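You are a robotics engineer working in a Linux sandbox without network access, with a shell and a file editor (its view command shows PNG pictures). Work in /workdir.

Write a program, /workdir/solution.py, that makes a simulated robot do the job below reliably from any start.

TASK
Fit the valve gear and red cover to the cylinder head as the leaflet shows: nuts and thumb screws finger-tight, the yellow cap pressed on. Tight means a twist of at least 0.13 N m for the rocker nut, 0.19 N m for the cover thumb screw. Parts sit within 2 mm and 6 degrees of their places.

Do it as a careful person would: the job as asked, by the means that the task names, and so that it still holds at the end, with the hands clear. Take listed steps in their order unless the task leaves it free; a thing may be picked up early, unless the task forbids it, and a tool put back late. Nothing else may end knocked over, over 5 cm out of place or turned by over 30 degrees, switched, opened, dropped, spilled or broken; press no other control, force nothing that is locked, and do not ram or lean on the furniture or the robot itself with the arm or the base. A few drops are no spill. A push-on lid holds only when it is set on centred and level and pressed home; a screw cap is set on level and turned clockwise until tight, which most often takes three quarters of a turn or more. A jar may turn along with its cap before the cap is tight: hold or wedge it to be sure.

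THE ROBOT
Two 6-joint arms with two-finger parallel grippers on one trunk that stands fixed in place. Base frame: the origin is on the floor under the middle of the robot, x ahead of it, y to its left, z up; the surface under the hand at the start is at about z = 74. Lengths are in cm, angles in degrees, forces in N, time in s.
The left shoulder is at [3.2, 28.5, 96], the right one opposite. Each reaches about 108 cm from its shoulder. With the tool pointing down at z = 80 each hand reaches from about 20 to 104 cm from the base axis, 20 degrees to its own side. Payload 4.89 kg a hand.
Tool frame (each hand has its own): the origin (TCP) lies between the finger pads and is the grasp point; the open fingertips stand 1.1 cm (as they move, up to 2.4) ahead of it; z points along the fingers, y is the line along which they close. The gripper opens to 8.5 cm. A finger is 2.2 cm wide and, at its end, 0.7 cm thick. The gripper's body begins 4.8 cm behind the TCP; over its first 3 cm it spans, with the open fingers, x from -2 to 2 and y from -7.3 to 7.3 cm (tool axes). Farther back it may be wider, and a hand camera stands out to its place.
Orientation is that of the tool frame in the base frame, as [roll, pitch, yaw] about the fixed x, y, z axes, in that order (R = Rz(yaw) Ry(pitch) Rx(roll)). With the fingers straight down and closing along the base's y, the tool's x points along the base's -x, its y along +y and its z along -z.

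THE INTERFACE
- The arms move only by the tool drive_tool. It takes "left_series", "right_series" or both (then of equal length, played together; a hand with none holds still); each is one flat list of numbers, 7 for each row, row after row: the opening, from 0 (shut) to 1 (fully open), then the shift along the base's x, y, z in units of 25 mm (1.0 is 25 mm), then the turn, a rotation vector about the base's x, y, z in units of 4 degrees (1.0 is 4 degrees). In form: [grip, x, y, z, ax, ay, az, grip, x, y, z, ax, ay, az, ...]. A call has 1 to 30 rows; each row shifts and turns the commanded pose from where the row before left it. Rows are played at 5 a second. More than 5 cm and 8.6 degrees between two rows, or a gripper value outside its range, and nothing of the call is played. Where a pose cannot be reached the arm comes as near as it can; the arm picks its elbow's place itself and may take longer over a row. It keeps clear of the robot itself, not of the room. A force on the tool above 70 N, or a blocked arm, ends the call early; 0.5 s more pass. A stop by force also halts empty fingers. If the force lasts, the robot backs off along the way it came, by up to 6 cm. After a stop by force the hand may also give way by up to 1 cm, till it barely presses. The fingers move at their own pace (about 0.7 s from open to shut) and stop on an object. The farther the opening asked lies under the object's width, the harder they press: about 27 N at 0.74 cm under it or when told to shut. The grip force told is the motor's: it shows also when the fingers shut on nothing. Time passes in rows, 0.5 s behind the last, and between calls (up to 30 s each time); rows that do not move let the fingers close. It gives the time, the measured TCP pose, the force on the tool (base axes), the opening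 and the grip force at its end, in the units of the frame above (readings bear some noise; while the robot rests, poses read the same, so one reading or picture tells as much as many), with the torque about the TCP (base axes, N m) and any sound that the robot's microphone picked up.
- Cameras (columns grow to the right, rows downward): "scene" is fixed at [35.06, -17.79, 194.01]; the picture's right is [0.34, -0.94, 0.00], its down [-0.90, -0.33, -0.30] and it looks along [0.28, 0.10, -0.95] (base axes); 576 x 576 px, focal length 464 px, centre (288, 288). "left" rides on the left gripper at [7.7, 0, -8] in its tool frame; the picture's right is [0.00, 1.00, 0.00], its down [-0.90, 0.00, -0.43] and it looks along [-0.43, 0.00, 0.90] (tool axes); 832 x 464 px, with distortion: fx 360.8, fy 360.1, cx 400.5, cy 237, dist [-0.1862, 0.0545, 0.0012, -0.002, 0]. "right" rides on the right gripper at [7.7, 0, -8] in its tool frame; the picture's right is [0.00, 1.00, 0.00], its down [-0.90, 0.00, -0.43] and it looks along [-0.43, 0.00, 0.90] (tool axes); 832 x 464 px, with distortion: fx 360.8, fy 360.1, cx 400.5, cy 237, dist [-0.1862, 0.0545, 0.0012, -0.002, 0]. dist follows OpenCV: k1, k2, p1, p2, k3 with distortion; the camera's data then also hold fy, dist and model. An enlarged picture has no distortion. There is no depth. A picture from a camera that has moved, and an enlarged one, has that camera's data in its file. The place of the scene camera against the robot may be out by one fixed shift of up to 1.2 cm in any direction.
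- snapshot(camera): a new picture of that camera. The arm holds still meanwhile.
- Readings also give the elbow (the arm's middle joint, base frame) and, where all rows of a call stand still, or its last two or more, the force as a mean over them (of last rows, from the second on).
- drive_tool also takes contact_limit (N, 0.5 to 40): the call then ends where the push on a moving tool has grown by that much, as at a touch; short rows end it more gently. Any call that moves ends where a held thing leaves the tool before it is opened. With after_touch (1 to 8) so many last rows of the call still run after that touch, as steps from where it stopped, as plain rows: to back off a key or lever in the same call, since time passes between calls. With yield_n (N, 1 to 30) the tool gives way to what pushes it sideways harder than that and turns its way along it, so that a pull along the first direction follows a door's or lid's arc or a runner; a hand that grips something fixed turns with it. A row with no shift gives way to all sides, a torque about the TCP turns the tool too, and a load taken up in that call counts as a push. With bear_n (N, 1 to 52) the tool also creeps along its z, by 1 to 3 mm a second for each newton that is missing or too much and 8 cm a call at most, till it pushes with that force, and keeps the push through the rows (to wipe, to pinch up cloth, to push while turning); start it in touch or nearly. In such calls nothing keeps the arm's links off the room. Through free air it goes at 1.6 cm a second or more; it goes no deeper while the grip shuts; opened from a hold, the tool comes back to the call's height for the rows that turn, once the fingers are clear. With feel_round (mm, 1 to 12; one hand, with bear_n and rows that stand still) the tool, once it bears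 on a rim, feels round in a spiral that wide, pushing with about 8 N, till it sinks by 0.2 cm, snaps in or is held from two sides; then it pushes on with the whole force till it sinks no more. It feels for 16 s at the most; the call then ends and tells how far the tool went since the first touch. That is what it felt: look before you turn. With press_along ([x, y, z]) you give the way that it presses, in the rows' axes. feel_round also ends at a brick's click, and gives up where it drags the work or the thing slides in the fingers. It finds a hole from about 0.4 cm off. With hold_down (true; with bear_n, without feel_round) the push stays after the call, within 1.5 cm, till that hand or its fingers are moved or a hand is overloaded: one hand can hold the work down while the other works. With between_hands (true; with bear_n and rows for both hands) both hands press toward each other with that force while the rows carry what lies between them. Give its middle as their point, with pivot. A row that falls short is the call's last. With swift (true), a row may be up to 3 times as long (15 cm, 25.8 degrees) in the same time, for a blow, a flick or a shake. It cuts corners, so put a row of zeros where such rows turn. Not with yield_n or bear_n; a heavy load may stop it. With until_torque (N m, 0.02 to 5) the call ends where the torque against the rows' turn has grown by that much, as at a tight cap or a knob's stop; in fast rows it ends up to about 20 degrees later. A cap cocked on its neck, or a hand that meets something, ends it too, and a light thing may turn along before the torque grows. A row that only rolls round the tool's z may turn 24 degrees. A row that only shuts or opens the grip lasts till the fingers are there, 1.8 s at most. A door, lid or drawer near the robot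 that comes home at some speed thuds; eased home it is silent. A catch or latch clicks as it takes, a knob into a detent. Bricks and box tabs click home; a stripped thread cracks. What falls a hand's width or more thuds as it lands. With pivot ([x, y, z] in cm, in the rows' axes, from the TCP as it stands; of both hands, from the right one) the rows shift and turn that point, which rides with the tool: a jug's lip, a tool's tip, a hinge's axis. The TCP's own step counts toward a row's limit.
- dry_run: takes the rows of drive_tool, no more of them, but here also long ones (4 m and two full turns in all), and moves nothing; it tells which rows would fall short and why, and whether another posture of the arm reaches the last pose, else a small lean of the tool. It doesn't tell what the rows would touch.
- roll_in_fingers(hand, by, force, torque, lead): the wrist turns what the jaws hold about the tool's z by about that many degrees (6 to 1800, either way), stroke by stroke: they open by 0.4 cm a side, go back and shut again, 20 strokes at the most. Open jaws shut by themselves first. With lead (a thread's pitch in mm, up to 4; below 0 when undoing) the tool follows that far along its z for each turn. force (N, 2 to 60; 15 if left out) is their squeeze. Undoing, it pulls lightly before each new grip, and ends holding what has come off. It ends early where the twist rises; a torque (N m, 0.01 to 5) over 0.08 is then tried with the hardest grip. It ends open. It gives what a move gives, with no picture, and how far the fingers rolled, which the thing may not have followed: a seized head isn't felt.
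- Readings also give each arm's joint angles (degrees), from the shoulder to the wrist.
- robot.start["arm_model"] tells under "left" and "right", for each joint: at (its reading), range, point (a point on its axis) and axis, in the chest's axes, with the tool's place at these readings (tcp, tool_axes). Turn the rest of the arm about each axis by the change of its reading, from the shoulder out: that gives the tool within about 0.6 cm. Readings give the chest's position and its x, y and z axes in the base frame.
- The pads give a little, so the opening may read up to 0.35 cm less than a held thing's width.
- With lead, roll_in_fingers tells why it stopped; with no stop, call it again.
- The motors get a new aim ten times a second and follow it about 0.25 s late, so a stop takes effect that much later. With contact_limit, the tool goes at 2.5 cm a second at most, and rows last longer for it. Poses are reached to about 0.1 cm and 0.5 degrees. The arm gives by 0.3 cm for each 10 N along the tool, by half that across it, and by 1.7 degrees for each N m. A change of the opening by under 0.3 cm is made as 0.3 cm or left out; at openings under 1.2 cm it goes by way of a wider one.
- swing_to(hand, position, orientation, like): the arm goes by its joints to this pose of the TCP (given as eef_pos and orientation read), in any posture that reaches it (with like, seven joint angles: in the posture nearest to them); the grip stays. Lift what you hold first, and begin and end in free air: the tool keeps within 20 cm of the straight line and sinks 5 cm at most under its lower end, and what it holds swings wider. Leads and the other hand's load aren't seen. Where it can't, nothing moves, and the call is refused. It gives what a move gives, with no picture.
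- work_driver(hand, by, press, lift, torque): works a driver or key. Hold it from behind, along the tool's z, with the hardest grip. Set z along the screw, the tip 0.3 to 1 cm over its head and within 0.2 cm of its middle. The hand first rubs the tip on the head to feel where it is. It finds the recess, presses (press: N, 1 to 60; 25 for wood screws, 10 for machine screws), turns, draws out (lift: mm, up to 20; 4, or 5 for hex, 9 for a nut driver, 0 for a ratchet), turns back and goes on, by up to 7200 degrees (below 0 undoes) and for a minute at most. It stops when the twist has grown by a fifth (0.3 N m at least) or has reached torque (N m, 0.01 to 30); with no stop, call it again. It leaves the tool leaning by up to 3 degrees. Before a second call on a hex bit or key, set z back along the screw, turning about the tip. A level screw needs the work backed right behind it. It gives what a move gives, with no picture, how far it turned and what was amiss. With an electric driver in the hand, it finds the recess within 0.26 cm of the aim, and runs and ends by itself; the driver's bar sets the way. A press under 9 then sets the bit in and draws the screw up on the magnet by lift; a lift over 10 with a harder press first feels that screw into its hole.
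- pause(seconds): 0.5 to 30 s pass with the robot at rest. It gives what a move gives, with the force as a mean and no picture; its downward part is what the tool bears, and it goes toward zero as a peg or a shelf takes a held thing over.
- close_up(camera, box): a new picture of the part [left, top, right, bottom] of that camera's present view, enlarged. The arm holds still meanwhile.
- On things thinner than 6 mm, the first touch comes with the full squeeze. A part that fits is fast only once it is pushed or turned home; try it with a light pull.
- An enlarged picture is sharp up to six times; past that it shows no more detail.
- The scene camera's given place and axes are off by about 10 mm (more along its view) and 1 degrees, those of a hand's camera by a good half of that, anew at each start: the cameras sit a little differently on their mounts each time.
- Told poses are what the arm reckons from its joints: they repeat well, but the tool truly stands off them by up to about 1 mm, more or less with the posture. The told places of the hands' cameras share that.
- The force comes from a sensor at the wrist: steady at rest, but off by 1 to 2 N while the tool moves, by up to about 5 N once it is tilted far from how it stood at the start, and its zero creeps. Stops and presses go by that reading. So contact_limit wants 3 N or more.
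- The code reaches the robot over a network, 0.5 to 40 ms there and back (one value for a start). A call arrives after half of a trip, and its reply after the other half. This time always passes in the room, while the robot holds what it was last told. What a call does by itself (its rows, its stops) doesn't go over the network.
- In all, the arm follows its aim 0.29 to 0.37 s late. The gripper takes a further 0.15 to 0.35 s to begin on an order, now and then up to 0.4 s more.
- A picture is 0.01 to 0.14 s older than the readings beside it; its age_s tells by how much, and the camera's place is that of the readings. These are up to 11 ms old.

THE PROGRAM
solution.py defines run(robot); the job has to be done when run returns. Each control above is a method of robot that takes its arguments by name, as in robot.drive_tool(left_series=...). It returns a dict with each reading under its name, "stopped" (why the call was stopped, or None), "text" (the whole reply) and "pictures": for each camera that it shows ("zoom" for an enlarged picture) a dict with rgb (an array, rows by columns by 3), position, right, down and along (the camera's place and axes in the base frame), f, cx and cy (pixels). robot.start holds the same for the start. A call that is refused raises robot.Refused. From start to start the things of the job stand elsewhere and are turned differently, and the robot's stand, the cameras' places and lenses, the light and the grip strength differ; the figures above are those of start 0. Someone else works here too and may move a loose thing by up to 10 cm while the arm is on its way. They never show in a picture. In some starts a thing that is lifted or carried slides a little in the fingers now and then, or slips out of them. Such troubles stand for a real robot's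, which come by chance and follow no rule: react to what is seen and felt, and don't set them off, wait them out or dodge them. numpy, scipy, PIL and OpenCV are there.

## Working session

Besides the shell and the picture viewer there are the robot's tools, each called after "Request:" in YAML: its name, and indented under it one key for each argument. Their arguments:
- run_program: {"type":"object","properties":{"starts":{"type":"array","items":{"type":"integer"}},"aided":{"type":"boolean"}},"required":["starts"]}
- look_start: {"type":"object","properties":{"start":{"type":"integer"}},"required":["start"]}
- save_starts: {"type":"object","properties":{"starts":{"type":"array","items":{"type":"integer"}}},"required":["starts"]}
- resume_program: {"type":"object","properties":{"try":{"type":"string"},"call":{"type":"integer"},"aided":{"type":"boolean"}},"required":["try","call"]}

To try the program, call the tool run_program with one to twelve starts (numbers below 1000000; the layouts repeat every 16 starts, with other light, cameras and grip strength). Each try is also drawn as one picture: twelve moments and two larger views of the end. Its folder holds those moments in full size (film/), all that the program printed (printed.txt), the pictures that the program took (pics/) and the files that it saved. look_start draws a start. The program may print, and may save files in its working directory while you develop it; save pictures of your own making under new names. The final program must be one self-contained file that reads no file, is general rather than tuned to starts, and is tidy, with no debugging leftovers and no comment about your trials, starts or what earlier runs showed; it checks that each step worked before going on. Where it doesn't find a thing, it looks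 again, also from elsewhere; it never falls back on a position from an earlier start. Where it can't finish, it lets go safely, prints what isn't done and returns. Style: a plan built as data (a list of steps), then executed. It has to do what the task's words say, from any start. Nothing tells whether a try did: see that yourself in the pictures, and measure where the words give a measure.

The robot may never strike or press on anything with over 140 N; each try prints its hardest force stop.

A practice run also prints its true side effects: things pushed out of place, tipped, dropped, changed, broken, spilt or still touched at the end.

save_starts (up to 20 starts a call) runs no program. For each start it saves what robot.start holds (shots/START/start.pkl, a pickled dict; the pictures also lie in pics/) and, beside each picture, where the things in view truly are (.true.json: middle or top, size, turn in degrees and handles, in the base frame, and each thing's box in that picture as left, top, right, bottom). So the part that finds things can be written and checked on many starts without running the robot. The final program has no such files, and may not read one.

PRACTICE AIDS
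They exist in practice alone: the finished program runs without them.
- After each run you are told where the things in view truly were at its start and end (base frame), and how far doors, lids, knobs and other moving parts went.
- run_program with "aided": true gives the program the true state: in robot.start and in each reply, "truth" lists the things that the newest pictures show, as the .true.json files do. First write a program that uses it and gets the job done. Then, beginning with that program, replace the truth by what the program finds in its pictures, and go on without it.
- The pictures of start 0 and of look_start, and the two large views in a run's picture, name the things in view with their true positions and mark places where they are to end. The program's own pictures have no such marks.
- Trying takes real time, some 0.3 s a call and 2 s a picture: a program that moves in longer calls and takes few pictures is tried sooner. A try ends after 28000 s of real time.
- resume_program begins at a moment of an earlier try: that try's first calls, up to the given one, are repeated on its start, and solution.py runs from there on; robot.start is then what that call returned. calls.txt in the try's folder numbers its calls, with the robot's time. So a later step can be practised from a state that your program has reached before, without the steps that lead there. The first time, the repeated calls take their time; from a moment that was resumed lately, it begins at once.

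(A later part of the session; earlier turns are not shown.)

Request:
run_program:
  starts: [120,121,122,123,124,125,126,127,128,129]

```text
start 120: the program ran to its end; ended at 2230 s after 657 calls; force stops 0; side effects: none; picture: runs/034_start120/film.png
truly, at the start (base frame, cm): pushrod middle [75.8, 34.8, 78.2], turned -84.0 degrees; rocker arm middle [81.6, 3.8, 74.7], turned 166.0 degrees; pivot collar middle [53.3, 4.6, 74.5], turned -126.0 degrees; pushrod middle [76.2, 30.9, 78.2], turned -84.0 degrees; rocker arm middle [50.1, -8.8, 74.7], turned 138.0 degrees; pivot collar middle [67.7, 22.3, 74.5], turned 91.0 degrees; pushrod middle [76.6, 26.9, 78.2], turned -84.0 degrees; rocker arm middle [60.0, 24.3, 74.7], turned 37.0 degrees; pivot collar middle [90.6, 37.7, 74.5], turned 160.0 degrees; pushrod middle [77.0, 22.9, 78.2], turned -84.0 degrees; rocker arm middle [49.3, 25.8, 74.7], turned 119.0 degrees; pivot collar middle [61.9, 34.4, 74.5], turned 68.0 degrees; rocker cover middle [78.7, -39.2, 78.9], turned 107.0 degrees; rocker nut middle [62.6, -46.2, 74.7], turned 145.0 degrees; rocker nut middle [56.6, -49.0, 74.7], turned 77.0 degrees; rocker nut middle [52.1, -22.7, 74.7], turned -72.0 degrees
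truly, at the end (base frame, cm): pushrod middle [64.2, 4.2, 79.0], turned -90.0 degrees; rocker arm middle [67.2, -5.5, 83.0], turned -90.0 degrees; pivot collar middle [66.6, -10.2, 84.3], turned -111.0 degrees; pushrod middle [64.2, -0.7, 79.0], turned -75.0 degrees; rocker arm middle [67.2, -10.2, 83.0], turned -90.0 degrees; pivot collar middle [66.6, -5.4, 84.3], turned 61.0 degrees; pushrod middle [64.2, -5.4, 79.0], turned -90.0 degrees; rocker arm middle [67.2, -0.7, 83.0], turned -91.0 degrees; pivot collar middle [66.6, 4.2, 84.3], turned 129.0 degrees; pushrod middle [64.2, -10.2, 79.0], turned -90.0 degrees; rocker arm middle [67.2, 4.1, 83.0], turned -90.0 degrees; pivot collar middle [66.6, -0.6, 84.3], turned 38.0 degrees; rocker cover middle [67.0, -3.0, 84.7], turned 90.0 degrees; rocker nut middle [66.6, -0.6, 85.5], turned 158.0 degrees; rocker nut middle [66.6, -5.4, 85.5], turned -80.0 degrees; rocker nut middle [66.6, -10.2, 85.5], turned -81.0 degrees
<v43 thumb screw [61. -2. 82.] t27 1.09> (survey c131 v43 lacks ) [0][1][2][3][4][5][6][7][8][9][10][11][12][13][14][15][16][17][18][19][20][21]All parts are fitted.

start 121: the program ran to its end; ended at 3485 s after 1148 calls; force stops 0; side effects: none; picture: runs/034_start121/film.png
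truly, at the start (base frame, cm): pushrod middle [76.5, 39.1, 78.2], turned -90.0 degrees; rocker arm middle [56.6, 35.1, 74.7], turned 114.0 degrees; pivot collar middle [63.3, 28.5, 74.5], turned 131.0 degrees; pushrod middle [76.5, 35.1, 78.2], turned -90.0 degrees; rocker arm middle [81.7, 5.1, 74.7], turned 1.0 degrees; pivot collar middle [67.9, 27.4, 74.5], turned 21.0 degrees; pushrod middle [76.5, 31.1, 78.2], turned -90.0 degrees; rocker arm middle [55.0, 16.1, 74.7], turned 103.0 degrees; pivot collar middle [54.0, 9.5, 74.5], turned 150.0 degrees; pushrod middle [76.5, 27.1, 78.2], turned -90.0 degrees; rocker arm middle [55.4, -5.0, 74.7], turned 145.0 degrees; pivot collar middle [83.3, 12.8, 74.5], turned 100.0 degrees; rocker cover middle [77.3, -31.0, 78.9], turned 151.0 degrees; rocker nut middle [59.1, -12.3, 74.7], turned 39.0 degrees; rocker nut middle [49.6, -9.1, 74.7], turned -19.0 degrees; rocker nut middle [81.1, -1.7, 74.7], turned 148.0 degrees
truly, at the end (base frame, cm): rocker arm middle [67.2, 4.4, 83.0], turned -90.0 degrees; pivot collar middle [66.6, 9.2, 84.3], turned 83.0 degrees; pushrod middle [64.1, 4.4, 79.0], turned -90.0 degrees; rocker arm middle [67.1, -5.3, 83.0], turned -90.0 degrees; pivot collar middle [66.6, -0.4, 84.3], turned -8.0 degrees; pushrod middle [64.2, -0.4, 79.0], turned -90.0 degrees; rocker arm middle [67.1, -0.4, 83.0], turned -90.0 degrees; pivot collar middle [66.6, 4.4, 84.3], turned 128.0 degrees; pushrod middle [64.2, -5.2, 79.0], turned -90.0 degrees; rocker arm middle [67.2, 9.2, 83.0], turned -90.0 degrees; pivot collar middle [66.6, -5.3, 84.3], turned 79.0 degrees; rocker cover middle [67.0, 2.0, 84.7], turned 90.0 degrees; rocker nut middle [66.6, -5.2, 85.5], turned 39.0 degrees; rocker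 nut middle [66.6, 4.4, 85.5], turned -23.0 degrees; cover thumb screw middle [67.0, -7.6, 84.6], turned 106.0 degrees; cover thumb screw middle [67.0, 11.6, 84.6], turned 121.0 degrees
<v43 thumb screw [90. 34. 75.] t82 1.20> (survey c127 v43 lacks ) [0][1][2][3][4][5][6][7][8]Trying again: the collar slipped out of the left hand.
<v118 thumb screw [76.  1. 75.] t82 0.88> <v122 thumb screw [90. 34. 75.] t82 1.17> (survey c426 v122 lacks ) Trying again: the collar has swung in the fingers.
[9][10]Trying again: the collar slipped out of the left hand.
<v163 collar [61. 26. 75.] t90 0.76> (survey c602 v175 lacks ) [11][12][13][14]Trying again: a nut is not where it was.
<v226 thumb screw [76.  1. 75.] t82 0.82> <v230 thumb screw [90. 34. 75.] t82 1.20> (survey c827 v234 lacks ) [15][16][17][18][19]  slide thumb screw 265 [-0.13 -0.01 -0.02] [ 0.3 -9.7  0.7]
  slide thumb screw 269 [-0.3  -0.02 -0.  ] [-0.3 -2.7  3.7]
Trying again: the thumb screw does not go into its place.
Trying again: the left arm did not get through (stopped in row 18 (left hand): the force on the tool changed by as much as was asked; the commanded pose now lies on the row's line, as far along as the tool got).
  slide thumb screw 273 [-0.21  0.01 -0.01] [ -0.5 -11.1  -5. ]
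(survey c1041 v286 lacks ) [20][21]All parts are fitted.

start 122: the program ran to its end; ended at 2306 s after 718 calls; force stops 0; side effects: none; picture: runs/034_start122/film.png
truly, at the start (base frame, cm): pushrod middle [83.4, 33.7, 78.2], turned -93.0 degrees; rocker arm middle [67.2, 12.2, 74.7], turned 87.0 degrees; pivot collar middle [53.2, 5.9, 74.5], turned 22.0 degrees; pushrod middle [83.2, 29.7, 78.2], turned -93.0 degrees; rocker arm middle [58.3, 25.9, 74.7], turned 103.0 degrees; pivot collar middle [67.1, 22.4, 74.5], turned -95.0 degrees; pushrod middle [83.0, 25.7, 78.2], turned -93.0 degrees; rocker arm middle [87.2, -16.9, 74.7], turned 39.0 degrees; pivot collar middle [76.1, 21.7, 74.5], turned 51.0 degrees; pushrod middle [82.8, 21.7, 78.2], turned -93.0 degrees; rocker arm middle [103.8, 21.4, 74.7], turned -51.0 degrees; pivot collar middle [84.2, -4.9, 74.5], turned 27.0 degrees; rocker cover middle [83.1, -39.2, 78.9], turned 169.0 degrees; rocker nut middle [62.1, -22.7, 74.7], turned 48.0 degrees; rocker nut middle [57.9, -29.2, 74.7], turned -34.0 degrees; rocker nut middle [63.9, -32.3, 74.7], turned 111.0 degrees
truly, at the end (base frame, cm): pushrod middle [69.2, -0.9, 79.0], turned -90.0 degrees; rocker arm middle [72.2, -10.5, 83.0], turned -90.0 degrees; pivot collar middle [71.6, -10.5, 84.3], turned 21.0 degrees; pushrod middle [69.2, -5.7, 79.0], turned -90.0 degrees; rocker arm middle [72.2, -5.6, 83.0], turned -90.0 degrees; pivot collar middle [71.6, -5.6, 84.3], turned -125.0 degrees; pushrod middle [69.2, -10.4, 79.0], turned -90.0 degrees; rocker arm middle [72.2, -15.3, 83.0], turned -90.0 degrees; pivot collar middle [71.6, -0.8, 84.3], turned 12.0 degrees; pushrod middle [69.2, -15.3, 79.0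], turned -90.0 degrees; rocker arm middle [72.1, -0.8, 83.0], turned -90.0 degrees; pivot collar middle [71.6, -15.2, 84.3], turned -33.0 degrees; rocker cover middle [72.0, -8.0, 84.7], turned -90.0 degrees; rocker nut middle [71.6, -15.2, 85.5], turned 36.0 degrees; rocker nut middle [71.6, -5.6, 85.5], turned -21.0 degrees; rocker nut middle [71.6, -0.8, 85.5], turned 101.0 degrees
(survey c106 v35 lacks ) [0][1][2][3][4][5][6][7][8][9][10]Trying again: a collar is not where it was.
(survey c428 v117 lacks ) [11][12][13][14][15][16][17][18][19][20][21]All parts are fitted.

start 123: the program ran to its end; ended at 2703 s after 839 calls; force stops 0; side effects: none; picture: runs/034_start123/film.png
truly, at the start (base frame, cm): pushrod middle [86.5, 35.3, 78.2], turned -95.0 degrees; rocker arm middle [64.7, 19.7, 74.7], turned 41.0 degrees; pivot collar middle [94.6, 37.4, 74.5], turned 169.0 degrees; pushrod middle [86.1, 31.4, 78.2], turned -95.0 degrees; rocker arm middle [56.2, 4.1, 74.7], turned -91.0 degrees; pivot collar middle [78.2, 14.4, 74.5], turned -117.0 degrees; pushrod middle [85.7, 27.4, 78.2], turned -95.0 degrees; rocker arm middle [88.4, 3.9, 74.7], turned 37.0 degrees; pivot collar middle [72.6, 24.9, 74.5], turned -48.0 degrees; pushrod middle [85.4, 23.4, 78.2], turned -95.0 degrees; rocker arm middle [54.5, -3.7, 74.7], turned -128.0 degrees; pivot collar middle [62.4, 33.6, 74.5], turned -35.0 degrees; rocker cover middle [84.4, -42.0, 78.9], turned 4.0 degrees; rocker nut middle [83.8, -17.6, 74.7], turned -137.0 degrees; rocker nut middle [62.3, -41.5, 74.7], turned 14.0 degrees; rocker nut middle [53.1, -32.8, 74.7], turned -22.0 degrees
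truly, at the end (base frame, cm): pushrod middle [69.2, 4.2, 79.0], turned -105.0 degrees; rocker arm middle [72.2, -0.6, 83.0], turned -90.0 degrees; pivot collar middle [71.5, 4.2, 84.3], turned 138.0 degrees; pushrod middle [69.2, -0.6, 79.0], turned -64.0 degrees; rocker arm middle [72.2, -5.4, 83.0], turned -89.0 degrees; pivot collar middle [71.6, -10.2, 84.3], turned -178.0 degrees; pushrod middle [69.2, -5.4, 79.0], turned -90.0 degrees; rocker arm middle [72.2, 4.2, 83.0], turned -89.0 degrees; pivot collar middle [71.6, -5.4, 84.3], turned -78.0 degrees; pushrod middle [69.2, -10.2, 79.0], turned -116.0 degrees; rocker arm middle [72.1, -10.2, 83.0], turned -91.0 degrees; pivot collar middle [71.6, -0.6, 84.3], turned -65.0 degrees; rocker cover middle [72.0, -3.0, 84.7], turned 90.0 degrees; rocker nut middle [71.6, -10.2, 85.5], turned -142.0 degrees; rocker nut middle [71.6, 4.2, 85.5], turned 40.0 degrees; rocker nut middle [71.6, -0.6, 85.5], turned -20.0 degrees
<v39 thumb screw [88. -3. 75.] t82 0.99> (survey c121 v39 lacks ) [0][1][2][3][4][5][6][7][8][9][10][11][12][13]Trying again: a nut is not where it was.
(survey c513 v139 lacks ) [14][15]Trying again: the nut slipped out of the right hand.
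<v172 thumb screw [88. -3. 75.] t82 1.00> (survey c630 v172 lacks ) [16][17]  slide cap 186 [ 0.22 -0.    0.02] [-0.   5.9  0. ]
[18][19][20]  slide thumb screw 203 [-0.11  0.02 -0.01] [  0.6 -12.4   1.3]
[21]All parts are fitted.

start 124: the program ran to its end; ended at 2229 s after 736 calls; force stops 0; side effects: none; picture: runs/034_start124/film.png
truly, at the start (base frame, cm): pushrod middle [86.8, 38.4, 78.2], turned -86.0 degrees; rocker arm middle [65.9, 25.9, 74.7], turned 60.0 degrees; pivot collar middle [60.7, 18.2, 74.5], turned -91.0 degrees; pushrod middle [87.1, 34.4, 78.2], turned -86.0 degrees; rocker arm middle [85.1, 7.4, 74.7], turned 6.0 degrees; pivot collar middle [51.9, 13.7, 74.5], turned -95.0 degrees; pushrod middle [87.4, 30.4, 78.2], turned -86.0 degrees; rocker arm middle [68.2, 39.3, 74.7], turned -19.0 degrees; pivot collar middle [55.1, -7.1, 74.5], turned -79.0 degrees; pushrod middle [87.7, 26.4, 78.2], turned -86.0 degrees; rocker arm middle [79.7, 17.5, 74.7], turned 16.0 degrees; pivot collar middle [66.0, 19.8, 74.5], turned 82.0 degrees; rocker cover middle [81.5, -32.9, 78.9], turned 89.0 degrees; rocker nut middle [69.5, -39.4, 74.7], turned 153.0 degrees; rocker nut middle [54.6, -39.5, 74.7], turned 80.0 degrees; rocker nut middle [70.7, -32.9, 74.7], turned 178.0 degrees
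truly, at the end (base frame, cm): pushrod middle [69.2, 4.2, 79.0], turned -76.0 degrees; rocker arm middle [72.1, -0.6, 83.0], turned -90.0 degrees; pivot collar middle [71.7, -0.6, 84.3], turned -97.0 degrees; pushrod middle [69.2, -0.7, 79.0], turned -89.0 degrees; rocker arm middle [72.1, -10.2, 83.0], turned -90.0 degrees; pivot collar middle [71.6, 4.1, 84.3], turned -109.0 degrees; pushrod middle [69.2, -5.4, 79.0], turned -90.0 degrees; rocker arm middle [72.2, 4.2, 83.0], turned -91.0 degrees; pivot collar middle [71.6, -10.2, 84.3], turned -83.0 degrees; pushrod middle [69.2, -10.2, 79.0], turned -90.0 degrees; rocker arm middle [72.2, -5.5, 83.0], turned -90.0 degrees; pivot collar middle [71.7, -5.4, 84.3], turned 68.0 degrees; rocker cover middle [72.1, -3.0, 84.7], turned 90.0 degrees; rocker nut middle [71.6, 4.2, 85.5], turned -141.0 degrees; cover thumb screw middle [59.7, 30.1, 74.9], turned 115.0 degrees; cover thumb screw middle [72.0, -12.6, 84.6], turned -177.0 degrees
by as much as was asked; the commanded pose now lies on the row's line, as far along as the tool got).
Trying again: the left arm did not get through (stopped in row 8 (left hand): the force on the tool changed by as much as was asked; the commanded pose now lies on the row's line, as far along as the tool got).
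Trying again: the left arm did not get through (stopped in row 7 (left hand): the force on the tool changed by as much as was asked; the commanded pose now lies on the row's line, as far along as the tool got).
Trying again: the left arm did not get through (stopped in row 8 (left hand): the force on the tool changed by as much as was asked; the commanded pose now lies on the row's line, as far along as the tool got).
Trying again: the left arm did not get through (stopped in row 8 (left hand): the force on the tool changed by as much as was asked; the commanded pose now lies on the row's line, as far along as the tool got).
Trying again: the left arm did not get through (stopped in row 8 (left hand): the force on the tool changed by as much as was asked; the commanded pose now lies on the row's line, as far along as the tool got).
Trying again: the left arm did not get through (stopped in row 8 (left hand): the force on the tool changed by as much as was asked; the commanded pose now lies on the row's line, as far along as the tool got).
Trying again: the left arm did not get through (stopped in row 8 (left hand): the force on the tool changed by as much as was asked; the commanded pose now lies on the row's line, as far along as the tool got).
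Trying again: the left arm did not get through (stopped in row 8 (left hand): the force on the tool changed by as much as was asked; the commanded pose now lies on the row's line, as far along as the tool got).
Trying again: the left arm did not get through (stopped in row 8 (left hand): the force on the tool changed by as much as was asked; the commanded pose now lies on the row's line, as far along as the tool got).
Trying again: the left arm did not get through (stopped in row 8 (left hand): the force on the tool changed by as much as was asked; the commanded pose now lies on the row's line, as far along as the tool got).
Trying again: the left arm did not get through (stopped in row 8 (left hand): the force on the tool changed by as much as was asked; the commanded pose now lies on the row's line, as far along as the tool got).
Stopped: the thumb screw took too many tries. Not fitted: thumb screw, cap.

start 125: the program ran to its end; ended at 2339 s after 734 calls; force stops 0; side effects: none; picture: runs/034_start125/film.png
truly, at the start (base frame, cm): pushrod middle [78.0, 31.0, 78.2], turned -90.0 degrees; rocker arm middle [64.9, 30.4, 74.7], turned 112.0 degrees; pivot collar middle [53.9, 20.9, 74.5], turned -173.0 degrees; pushrod middle [78.0, 27.0, 78.2], turned -90.0 degrees; rocker arm middle [53.0, 1.3, 74.7], turned -175.0 degrees; pivot collar middle [65.0, 24.6, 74.5], turned -57.0 degrees; pushrod middle [78.0, 23.0, 78.2], turned -90.0 degrees; rocker arm middle [88.3, 21.2, 74.7], turned -132.0 degrees; pivot collar middle [47.1, 7.8, 74.5], turned 149.0 degrees; pushrod middle [78.0, 19.0, 78.2], turned -90.0 degrees; rocker arm middle [59.4, 14.2, 74.7], turned 99.0 degrees; pivot collar middle [54.5, -11.5, 74.5], turned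 151.0 degrees; rocker cover middle [78.7, -47.7, 78.9], turned -165.0 degrees; rocker nut middle [88.4, -30.5, 74.7], turned 52.0 degrees; rocker nut middle [56.4, -20.1, 74.7], turned -110.0 degrees; rocker nut middle [55.5, -41.9, 74.7], turned -140.0 degrees
truly, at the end (base frame, cm): pushrod middle [64.2, -0.9, 79.0], turned -90.0 degrees; rocker arm middle [67.2, -0.8, 83.0], turned -89.0 degrees; pivot collar middle [66.6, -5.6, 84.3], turned 172.0 degrees; pushrod middle [64.2, -5.6, 79.0], turned -90.0 degrees; rocker arm middle [67.1, -15.2, 83.0], turned -90.0 degrees; pivot collar middle [66.6, -0.8, 84.3], turned -104.0 degrees; pushrod middle [64.2, -10.4, 79.0], turned -90.0 degrees; rocker arm middle [67.1, -5.6, 83.0], turned -92.0 degrees; pivot collar middle [66.6, -10.4, 84.3], turned 134.0 degrees; pushrod middle [64.2, -15.3, 79.0], turned -89.0 degrees; rocker arm middle [67.2, -10.4, 83.0], turned -89.0 degrees; pivot collar middle [66.6, -15.2, 84.3], turned 152.0 degrees; rocker cover middle [67.0, -8.0, 84.7], turned -90.0 degrees; rocker nut middle [66.6, -5.6, 85.5], turned 42.0 degrees; rocker nut middle [66.6, -15.2, 85.5], turned -139.0 degrees; rocker nut middle [66.6, -10.4, 85.5], turned 101.0 degrees
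(survey c123 v39 lacks ) [0][1][2][3][4][5][6][7][8][9][10][11][12][13][14][15][16]Trying again: the thumb screw slipped out of the right hand.
(survey c583 v158 lacks ) [17][18][19][20]  slide thumb screw 178 [0.02 0.03 0.01] [ 0.2 -3.8  0.8]
[21]All parts are fitted.

start 126: the program ran to its end; ended at 2363 s after 706 calls; force stops 0; side effects: none; picture: runs/034_start126/film.png
truly, at the start (base frame, cm): pushrod middle [73.0, 36.0, 78.2], turned -90.0 degrees; rocker arm middle [89.8, 38.7, 74.7], turned -5.0 degrees; pivot collar middle [73.3, 5.4, 74.5], turned 16.0 degrees; pushrod middle [73.0, 32.0, 78.2], turned -90.0 degrees; rocker arm middle [52.6, 18.0, 74.7], turned 74.0 degrees; pivot collar middle [50.5, 28.9, 74.5], turned 63.0 degrees; pushrod middle [73.0, 28.0, 78.2], turned -90.0 degrees; rocker arm middle [49.4, 0.9, 74.7], turned 126.0 degrees; pivot collar middle [64.1, 35.7, 74.5], turned -138.0 degrees; pushrod middle [73.0, 24.0, 78.2], turned -90.0 degrees; rocker arm middle [85.6, 29.2, 74.7], turned 37.0 degrees; pivot collar middle [44.9, -8.4, 74.5], turned -117.0 degrees; rocker cover middle [69.2, -39.6, 78.9], turned 148.0 degrees; rocker nut middle [55.9, -23.8, 74.7], turned 59.0 degrees; rocker nut middle [46.5, -14.9, 74.7], turned 131.0 degrees; rocker nut middle [72.2, -10.4, 74.7], turned -178.0 degrees
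truly, at the end (base frame, cm): pushrod middle [59.2, 4.2, 79.0], turned -90.0 degrees; rocker arm middle [62.2, 4.2, 83.0], turned -89.0 degrees; pivot collar middle [61.6, -5.4, 84.3], turned 16.0 degrees; pushrod middle [59.2, -0.6, 79.0], turned -90.0 degrees; rocker arm middle [62.2, -5.4, 83.0], turned -90.0 degrees; pivot collar middle [61.5, -0.6, 84.3], turned 2.0 degrees; pushrod middle [59.2, -5.4, 79.0], turned -90.0 degrees; rocker arm middle [62.2, -10.3, 83.0], turned -90.0 degrees; pivot collar middle [61.6, 4.2, 84.3], turned -169.0 degrees; pushrod middle [59.2, -10.2, 79.0], turned -90.0 degrees; rocker arm middle [62.2, -0.6, 83.0], turned -91.0 degrees; pivot collar middle [61.6, -10.2, 84.3], turned -100.0 degrees; rocker cover middle [62.0, -3.0, 84.7], turned -90.0 degrees; rocker nut middle [61.6, -10.2, 85.5], turned 101.0 degrees; rocker nut middle [61.6, -0.6, 85.5], turned 101.0 degrees; rocker nut middle [61.6, -5.4, 85.5], turned 41.0 degrees
(survey c124 v40 lacks ) [0][1][2][3][4][5][6][7][8]Trying again: a collar is not where it was.
(survey c362 v106 lacks ) [9][10][11][12][13][14][15][16][17][18][19][20][21]All parts are fitted.

start 127: the program ran to its end; ended at 4594 s after 1723 calls; force stops 0; side effects: none; picture: runs/034_start127/film.png
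truly, at the start (base frame, cm): pushrod middle [73.0, 26.0, 78.2], turned -90.0 degrees; rocker arm middle [46.7, 1.4, 74.7], turned 8.0 degrees; pivot collar middle [87.6, 26.2, 74.5], turned -19.0 degrees; pushrod middle [73.0, 22.0, 78.2], turned -90.0 degrees; rocker arm middle [43.3, 15.1, 74.7], turned -134.0 degrees; pivot collar middle [56.5, 16.6, 74.5], turned -5.0 degrees; pushrod middle [73.0, 18.0, 78.2], turned -90.0 degrees; rocker arm middle [62.8, 10.2, 74.7], turned 110.0 degrees; pivot collar middle [82.7, 11.9, 74.5], turned -70.0 degrees; pushrod middle [73.0, 14.0, 78.2], turned -90.0 degrees; rocker arm middle [64.0, 17.5, 74.7], turned 98.0 degrees; pivot collar middle [48.6, -23.8, 74.5], turned -26.0 degrees; rocker cover middle [66.2, -40.7, 78.9], turned 175.0 degrees; rocker nut middle [52.6, -20.2, 74.7], turned 80.0 degrees; rocker nut middle [54.1, -28.1, 74.7], turned -143.0 degrees; rocker nut middle [49.7, -30.4, 74.7], turned 168.0 degrees
truly, at the end (base frame, cm): pushrod middle [59.2, -5.8, 79.0], turned -90.0 degrees; rocker arm middle [62.2, -20.3, 83.0], turned -90.0 degrees; pivot collar middle [61.6, -5.8, 84.3], turned -53.0 degrees; pushrod middle [59.2, -10.6, 79.0], turned -89.0 degrees; rocker arm middle [62.2, -5.8, 83.0], turned -90.0 degrees; pivot collar middle [61.6, -15.4, 84.3], turned -20.0 degrees; pushrod middle [59.2, -15.4, 79.0], turned -90.0 degrees; rocker arm middle [62.2, -15.4, 83.0], turned -90.0 degrees; pivot collar middle [61.6, -10.6, 84.3], turned -85.0 degrees; pushrod middle [59.2, -20.2, 79.0], turned -136.0 degrees; rocker arm middle [62.2, -10.6, 83.0], turned -90.0 degrees; pivot collar middle [61.6, -20.3, 84.3], turned -24.0 degrees; rocker cover middle [66.2, -40.7, 78.9], turned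 175.0 degrees; rocker nut middle [61.6, -20.2, 85.5], turned 101.0 degrees; rocker nut middle [54.0, -29.0, 74.8], turned -99.0 degrees; rocker nut middle [61.6, -15.4, 85.5], turned -143.0 degrees
<v43 thumb screw [77. -6. 75.] t82 1.22> (survey c131 v43 lacks ) [0][1][2][3][4][5][6][7]Trying again: the rocker slipped out of the left hand.
<v124 nut [ 66. -16.  81.] t93 0.57> (survey c430 v128 lacks nut) Trying again: the rocker slipped out of the left hand.
<v154 thumb screw [77. -6. 75.] t82 1.26> (survey c558 v168 lacks rocker) Trying again: no rocker is in sight.
<v189 rocker [55.  3. 75.] t90 0.78> (survey c688 v213 lacks ) [8][9][10][11][12][13]Trying again: the nut slipped out of the right hand.
<v272 thumb screw [77. -6. 75.] t82 1.21> <v281 nut [ 54. -29.  75.] t90 0.79> <v283 nut [90. -2. 75.] t90 0.59> <v287 nut [ 66. -16.  81.] t92 0.56> (survey c960 v291 lacks ) [14][15]Trying again: a nut lies a little elsewhere.
Trying again: a nut is not where it was.
<v328 nut [ 54. -29.  75.] t90 0.70> (survey c1152 v352 lacks ) Trying again: a nut lies a little elsewhere.
Trying again: a nut is not where it was.
<v379 nut [ 54. -29.  75.] t90 0.60> <v381 nut [83. -3. 75.] t90 0.90> (survey c1258 v389 lacks ) Trying again: a nut lies a little elsewhere.
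Trying again: a nut lies a little elsewhere.
Trying again: a nut lies a little elsewhere.
Trying again: a nut is not where it was.
<v429 nut [ 48. -17.  75.] t90 0.72> (survey c1398 v437 lacks nut) Trying again: no nut is in sight.
<v461 nut [90. -2. 75.] t90 0.64> (survey c1500 v473 lacks nut) Trying again: no nut is in sight.
<v513 nut [ 66. -16.  81.] t93 0.58> (survey c1619 v517 lacks nut) Trying again: no nut is in sight.
<v533 thumb screw [77. -6. 75.] t82 1.21> <v535 nut [83. -3. 75.] t90 0.79> <v548 nut [ 66. -16.  81.] t93 0.60> (survey c1720 v552 lacks nut) Trying again: no nut is in sight.
Stopped: the nut took too many tries. Not fitted: nut, cover, thumb screw, thumb screw, cap.

start 128: the program ran to its end; ended at 2805 s after 948 calls; force stops 0; side effects: none; picture: runs/034_start128/film.png
truly, at the start (base frame, cm): pushrod middle [76.8, 33.3, 78.2], turned -93.0 degrees; rocker arm middle [55.7, 18.4, 74.7], turned -96.0 degrees; pivot collar middle [68.5, 24.1, 74.5], turned -125.0 degrees; pushrod middle [76.7, 29.3, 78.2], turned -93.0 degrees; rocker arm middle [48.4, 29.0, 74.7], turned 115.0 degrees; pivot collar middle [50.9, 11.9, 74.5], turned -174.0 degrees; pushrod middle [76.5, 25.3, 78.2], turned -93.0 degrees; rocker arm middle [63.9, 11.0, 74.7], turned 118.0 degrees; pivot collar middle [57.5, 23.6, 74.5], turned 109.0 degrees; pushrod middle [76.3, 21.4, 78.2], turned -93.0 degrees; rocker arm middle [89.3, 30.7, 74.7], turned 53.0 degrees; pivot collar middle [55.5, -11.2, 74.5], turned -17.0 degrees; rocker cover middle [85.2, -47.6, 78.9], turned 143.0 degrees; rocker nut middle [77.0, -14.4, 74.7], turned 40.0 degrees; rocker nut middle [64.8, -45.9, 74.7], turned 138.0 degrees; rocker nut middle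 [57.6, -21.3, 74.7], turned -16.0 degrees
truly, at the end (base frame, cm): pushrod middle [64.2, -0.8, 79.0], turned -90.0 degrees; rocker arm middle [67.2, -10.5, 83.0], turned -90.0 degrees; pivot collar middle [66.6, -5.6, 84.3], turned -154.0 degrees; pushrod middle [64.2, -5.7, 79.0], turned -90.0 degrees; rocker arm middle [67.1, -5.6, 83.0], turned -88.0 degrees; pivot collar middle [66.6, -10.5, 84.3], turned 173.0 degrees; pushrod middle [64.2, -10.4, 79.0], turned -90.0 degrees; rocker arm middle [67.1, -15.3, 83.0], turned -91.0 degrees; pivot collar middle [66.6, -0.8, 84.3], turned 81.0 degrees; pushrod middle [64.2, -15.3, 79.0], turned -75.0 degrees; rocker arm middle [67.2, -0.8, 83.0], turned -89.0 degrees; pivot collar middle [66.5, -15.3, 84.3], turned -24.0 degrees; rocker cover middle [66.9, -8.0, 84.7], turned 90.0 degrees; rocker nut middle [66.6, -5.6, 85.5], turned 39.0 degrees; rocker nut middle [66.6, -15.2, 85.5], turned -22.0 degrees; cover thumb screw middle [67.0, -17.6, 84.6], turned 151.0 degrees
<v43 thumb screw [59.  5. 75.] t82 1.11> (survey c129 v43 lacks ) [0][1][2][3][4][5][6][7][8][9]Trying again: the collar has swung in the fingers.
Trying again: the collar slipped out of the left hand.
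(survey c411 v118 lacks ) [10][11][12][13][14]Trying again: the nut slipped out of the right hand.
<v166 nut [ 57. -46.  75.] t90 0.88> (survey c582 v166 lacks ) [15]  slide nut 179 [-0.06  0.01  0.03] [  0.  -12.8   0. ]
Trying again: the nut is upside down.
  slide nut 193 [-0.08 -0.    0.02] [  0.  -12.8  -0. ]
[16]Trying again: the thumb screw slipped out of the left hand.
(survey c800 v220 lacks ) [17][18][19][20][21]All parts are fitted.

start 129: the program ran to its end; ended at 4174 s after 1603 calls; force stops 0; side effects: none; picture: runs/034_start129/film.png
truly, at the start (base frame, cm): pushrod middle [73.6, 25.1, 78.2], turned -85.0 degrees; rocker arm middle [46.7, 6.1, 74.7], turned 145.0 degrees; pivot collar middle [53.5, 10.3, 74.5], turned -3.0 degrees; pushrod middle [74.0, 21.1, 78.2], turned -85.0 degrees; rocker arm middle [94.1, 26.1, 74.7], turned 144.0 degrees; pivot collar middle [50.8, -0.6, 74.5], turned 97.0 degrees; pushrod middle [74.3, 17.1, 78.2], turned -85.0 degrees; rocker arm middle [66.0, 13.5, 74.7], turned 148.0 degrees; pivot collar middle [45.7, -10.9, 74.5], turned 158.0 degrees; pushrod middle [74.7, 13.1, 78.2], turned -85.0 degrees; rocker arm middle [55.9, 30.5, 74.7], turned -52.0 degrees; pivot collar middle [48.9, -15.8, 74.5], turned 7.0 degrees; rocker cover middle [63.9, -44.6, 78.9], turned 31.0 degrees; rocker nut middle [51.6, -24.3, 74.7], turned -145.0 degrees; rocker nut middle [42.0, -26.4, 74.7], turned 171.0 degrees; rocker nut middle [47.8, -19.6, 74.7], turned 26.0 degrees
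truly, at the end (base frame, cm): pushrod middle [59.2, -0.8, 79.0], turned -75.0 degrees; rocker arm middle [62.2, -15.3, 83.0], turned -90.0 degrees; pivot collar middle [61.6, -0.8, 84.3], turned 35.0 degrees; pushrod middle [59.2, -5.7, 79.0], turned -113.0 degrees; rocker arm middle [62.2, -0.8, 83.0], turned -89.0 degrees; pivot collar middle [61.6, -10.5, 84.3], turned 128.0 degrees; pushrod middle [59.2, -10.4, 79.0], turned -90.0 degrees; rocker arm middle [62.2, -10.4, 83.0], turned -89.0 degrees; pivot collar middle [61.6, -5.6, 84.3], turned 157.0 degrees; pushrod middle [59.2, -15.2, 79.0], turned -90.0 degrees; rocker arm middle [62.2, -5.6, 83.0], turned -90.0 degrees; pivot collar middle [61.6, -15.3, 84.3], turned -38.0 degrees; rocker cover middle [63.9, -44.6, 78.9], turned 31.0 degrees; rocker nut middle [61.6, -15.2, 85.5], turned -141.0 degrees; rocker nut middle [61.6, -5.6, 85.5], turned 159.0 degrees; rocker nut middle [61.6, -10.4, 85.5], turned 39.0 degrees
<v41 rocker [94. 27. 75.] t0 1.09> <v45 thumb screw [45. 19. 75.] t82 1.04> (survey c132 v45 lacks ) [0][1][2][3][4][5][6][7][8][9][10][11][12][13][14]Trying again: a nut is not where it was.
<v152 nut [ 72. -30.  75.] t0 1.09> (survey c528 v152 lacks ) Trying again: a nut is not where it was.
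<v171 nut [ 72. -30.  75.] t0 0.99> (survey c584 v171 lacks ) Trying again: a nut is not where it was.
<v194 nut [ 72. -30.  75.] t0 0.89> (survey c657 v194 lacks ) Trying again: a nut is not where it was.
<v213 thumb screw [45. 19. 75.] t82 1.02> <v217 nut [ 72. -30.  75.] t0 0.79> (survey c782 v234 lacks ) Trying again: a nut is not where it was.
<v257 nut [ 72. -30.  75.] t0 0.67> (survey c905 v274 lacks ) Trying again: a nut is not where it was.
<v293 nut [ 72. -30.  75.] t0 0.58> (survey c1003 v305 lacks nut) [15]Trying again: no nut is in sight.
<v333 nut [ 72. -30.  75.] t0 0.59> (survey c1123 v344 lacks nut) Trying again: no nut is in sight.
<v360 nut [ 72. -30.  75.] t0 0.58> (survey c1218 v377 lacks nut) Trying again: no nut is in sight.
<v397 nut [ 72. -30.  75.] t0 0.59> <v408 nut [ 66. -11.  81.] t93 0.58> (survey c1327 v412 lacks nut) Trying again: no nut is in sight.
<v428 thumb screw [45. 19. 75.] t82 1.07> <v432 nut [ 72. -30.  75.] t0 0.59> <v435 nut [ 46. -49.  75.] t90 0.69> <v439 nut [ 66. -11.  81.] t92 0.56> (survey c1410 v443 lacks nut) Trying again: no nut is in sight.
<v463 nut [ 72. -30.  75.] t0 0.59> <v472 nut [ 66. -11.  81.] t92 0.56> (survey c1515 v476 lacks nut) Trying again: no nut is in sight.
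<v492 thumb screw [45. 19. 75.] t82 1.08> <v496 nut [ 72. -30.  75.] t0 0.59> (survey c1600 v507 lacks nut) Trying again: no nut is in sight.
Stopped: the nut took too many tries. Not fitted: nut, cover, thumb screw, thumb screw, cap.
```

```bash
cd /workdir; ls runs | tail -12; cat runs/034_start124/printed.txt | cut -c1-220 | head -40; cat tr.sh; cat dev/dbg.py
```

```text
032_start119
033_start118
034_start120
034_start121
034_start122
034_start123
034_start124
034_start125
034_start126
034_start127
034_start128
034_start129
(survey c116 v37 lacks ) [0][1][2][3][4][5][6][7][8]Trying again: the collar slipped out of the right hand.
(survey c367 v104 lacks ) [9][10][11][12][13][14][15][16]  slide thumb screw 160 [-0.09  0.01  0.  ] [1.3 5.2 1. ]
[17][18][19][20]  slide thumb screw 181 [-0.2   0.01  0.  ] [-0.1 -0.9  1.9]
Trying again: the thumb screw does not go into its place.
Trying again: the left arm did not get through (stopped in row 18 (left hand): the force on the tool changed by as much as was asked; the commanded pose now lies on the row's line, as far along as the tool got).
Trying again: the left arm did not get through (stopped in row 8 (left hand): the force on the tool changed by as much as was asked; the commanded pose now lies on the row's line, as far along as the tool got).
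Trying again: the left arm did not get through (stopped in row 8 (left hand): the force on the tool changed by as much as was asked; the commanded pose now lies on the row's line, as far along as the tool got).
Trying again: the left arm did not get through (stopped in row 7 (left hand): the force on the tool changed by as much as was asked; the commanded pose now lies on the row's line, as far along as the tool got).
Trying again: the left arm did not get through (stopped in row 8 (left hand): the force on the tool changed by as much as was asked; the commanded pose now lies on the row's line, as far along as the tool got).
Trying again: the left arm did not get through (stopped in row 8 (left hand): the force on the tool changed by as much as was asked; the commanded pose now lies on the row's line, as far along as the tool got).
Trying again: the left arm did not get through (stopped in row 8 (left hand): the force on the tool changed by as much as was asked; the commanded pose now lies on the row's line, as far along as the tool got).
Trying again: the left arm did not get through (stopped in row 8 (left hand): the force on the tool changed by as much as was asked; the commanded pose now lies on the row's line, as far along as the tool got).
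Trying again: the left arm did not get through (stopped in row 8 (left hand): the force on the tool changed by as much as was asked; the commanded pose now lies on the row's line, as far along as the tool got).
Trying again: the left arm did not get through (stopped in row 8 (left hand): the force on the tool changed by as much as was asked; the commanded pose now lies on the row's line, as far along as the tool got).
Trying again: the left arm did not get through (stopped in row 8 (left hand): the force on the tool changed by as much as was asked; the commanded pose now lies on the row's line, as far along as the tool got).
Trying again: the left arm did not get through (stopped in row 8 (left hand): the force on the tool changed by as much as was asked; the commanded pose now lies on the row's line, as far along as the tool got).
Trying again: the left arm did not get through (stopped in row 8 (left hand): the force on the tool changed by as much as was asked; the commanded pose now lies on the row's line, as far along as the tool got).
Stopped: the thumb screw took too many tries. Not fitted: thumb screw, cap.
#!/bin/bash
# tr.sh RUN STEP : compact trace of a step
sed -n "/==== step $2 /,/==== step $(($2+1)) /p" /workdir/runs/$1/trace.txt | grep -v "{'name'\|   truth\|view [0-9]* \(survey\|look_round\)" | sed -e 's/ M \[[^]]*\]//' -e "s/{'contact_limit': \([0-9]*\)}/cl\1/" -e 's/stopped in row \([0-9]*\).*force on the tool.*/TOUCH\1/' -e 's/ t [0-9.]*$//' -e 's/drive //' -e 's/  */ /g' -e 's/, /,/g' | cut -c1-170


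# ---- debug wrapper (development only)
import pickle as _pk, time as _time, io as _io, base64 as _b64, sys as _sys
np.set_printoptions(precision=2,suppress=True,linewidth=200)
TAG=['']; NV=[0]; NC=[0]; RESUME=None; UNTIL=99; TRUTH=[None]
_SH={s.name:s for s in (HEAD,*STOCK)}
def _trace(*a):
    with open('trace.txt','a') as f: print(*a,file=f)
def _log(e):
    with open('log.pkl','ab') as f: _pk.dump(e,f)
_vinit=View.__init__
def _view(self,picture,arm,close):
    _vinit(self,picture,arm,close)
    who=[f.f_code.co_name for f in (_sys._getframe(k) for k in (2,3,4))]
    who=[w for w in who if w not in('look','look_at','_w','_inspect')][0]
    _log(dict(tag=TAG[0]+who,close=close,side=arm.side,p=arm.pose.p,R=arm.pose.R,opening=arm.opening,mount=(arm.mount.p,arm.mount.R),mat=arm.mat,
        pic={k:v for k,v in picture.items() if k!='rgb'},png=cv2.imencode('.png',self.photo.rgb,[cv2.IMWRITE_PNG_COMPRESSION,1])[1]))
    self.index=NV[0]; NV[0]+=1; _trace('  view',self.index,who)
View.__init__=_view
_refine=refine
def refine(views,thing,*a,**k):
    out=_refine(views,thing,*a,**k); name=thing.shape.name; P=out.pose
    if len(views)==1 or _sys._getframe(2).f_code.co_name=='sight':
        with open('fits.pkl','ab') as f: _pk.dump((views[-1].index,name,P.p,P.R),f)
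        if TAG[0]:
            _trace('    fit',name,P.p,'yaw %.1f axis'%P.yaw,P.axis,'moved',P.p-thing.pose.p,'edges %.2f'%judge(views,out,.1)[0])
    return out
_sl=sight_load
def sight_load(arm):
    a=arm.load; _sl(arm); b=arm.load; d=np.abs(a.corners-b.corners).max()
    _trace('    load',b.point,'shift',b.point-a.point,'turn',turn_vector(b.pose.R@a.pose.R.T).round(1))
    if d>.25: print('  slide',a.shape.name,NV[0]-1,b.point-a.point,turn_vector(b.pose.R@a.pose.R.T).round(1))
class _Proxy:
    def __init__(s,robot): s._r=robot; s.start=robot.start; s.Refused=robot.Refused
    def __getattr__(s,name):
        def call(**k):
            NC[0]+=1
            r=getattr(s._r,name)(**k)
            if r.get('truth'): TRUTH[0]=r['truth']
            if name not in('close_up','snapshot'):
                side=k.get('hand') or ('left' if 'left_series' in k else 'right')
                rows=np.reshape(k.get(side+'_series',np.zeros(7)),(-1,7))
                _trace(NC[0],name[:5],side[0],len(rows),np.round(rows[:,1:4].sum(0)*2.5,2),{a:b for a,b in k.items() if 'series' not in a and a!='hand'} or '',
                    '->',r[side+'_eef_pos'],r[side+'_orientation'],'F',r[side+'_wrist_force'],'M',r[side+'_moment'],'w',r[side+'_grip_width'],(r['stopped'] or '')[:60],
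                    *[l for l in r['text'].split('\n') if ':' in l and not l.startswith(('left','right','chest','time','stopped'))],'t',r['time_s'])
            return r
        return call
class _P(_pk.Pickler):
    def persistent_id(s,o):
        if isinstance(o,_Proxy): return 'robot'
        if isinstance(o,Shape) and _SH.get(o.name) is o: return o.name
        if isinstance(o,Step): return next(k for k,p in enumerate(PLAN) if p is o)
        if isinstance(o,Pinch): return next((sh.name,k) for sh in _SH.values() for k,p in enumerate(sh.pinches) if p is o)
        if isinstance(o,type) and globals().get(o.__name__) is o and o.__module__==Pose.__module__: return ('class',o.__name__,0)
def _load(data,robot):
    class U(_pk.Unpickler):
        def persistent_load(s,i):
            if i=='robot': return robot
            if isinstance(i,int): return PLAN[i]
            if isinstance(i,tuple): return globals()[i[1]] if len(i)==3 else _SH[i[0]].pinches[i[1]]
            return _SH[i]
    return U(_io.BytesIO(data)).load()
def _save(fitter,k):
    with open(f'state_{k:02d}.pkl','wb') as f: _P(f,protocol=4).dump((fitter,k,NC[0]))
class _Done(BaseException): pass
_fit=Fitter.carry_out
def _w(self,step):
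    k=next(i for i,s in enumerate(PLAN) if s is step); _save(self,k)
    if k>=UNTIL: raise _Done
    TAG[0]=f'{k}:'; _trace('==== step',k,step.shape.name,'call',NC[0]); print(f'[{k}]',end='')
    return _fit(self,step)
_sv=Scout.survey
def _survey(self):
    _sv(self); b=self.bench; print('(survey c%d v%d lacks %s)'%(NC[0],NV[0],' '.join(s.name for s in STOCK for _ in range(b.lacking(s)))),end=' ')
    _trace('   stock',*['\n      %s %s %s %.2f'%(t.shape.name,t.point,t.pose.axis if t.tilt>1 else '',t.score) for t in b.things if t.shape.pinches and not t.seat])
    if TRUTH[0]: _trace('   truth',*['\n      %s'%({k:v for k,v in t.items() if k in ('name','centre','size','turn')},) for t in TRUTH[0]])
Scout.survey=_survey
_rc=Bench.recognise
def _recognise(self,views,place,shape):
    F=_rc(self,views,place,shape)
    _trace('<exam v%d %s'%(NV[0],place.mean(0).round()),*['%s %s tilt %.0f %.2f'%(t.shape.name,t.point.round(1),t.tilt,t.score) for t in sorted(F,key=lambda t:-t.score)[:2]])
    for t in sorted(F,key=lambda t:-t.score)[:1]:
        if t.score>.56: print('<v%d %s %s t%.0f %.2f>'%(NV[0],t.shape.name,t.point.round(),t.tilt,t.score),end=' ')
    with open('exams.pkl','ab') as f: _pk.dump(([v.index for v in views],place,shape.name,[(t.pose.p,t.pose.R,t.score) for t in F],[(t.shape.name,t.pose.p,t.pose.R,t.shape.solids) for t in self.things]),f)
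    return F
Bench.recognise=_recognise
Fitter.carry_out=_w
_run=run
def run(robot):
    global Fitter
    robot=_Proxy(robot)
    try:
        if RESUME:
            fitter,k,NC[0]=_load(_b64.b64decode(RESUME),robot)
            _resume(fitter,k)
        else: _run(robot)
    except _Done: print('stopped for debugging at call',NC[0])
def _resume(fitter,k):
    for step in PLAN[k:]: fitter.carry_out(step)
    _save(fitter,len(PLAN))
    fitter.withdraw()
_ins=Fitter.inspect
def _inspect(self,arm,thing,step,felt=False):
    try: return _ins(self,arm,thing,step,felt)
    finally: _trace('   inspected',step.shape.name,'rolled',self.rolled,'felt',felt)
Fitter.inspect=_inspect
```

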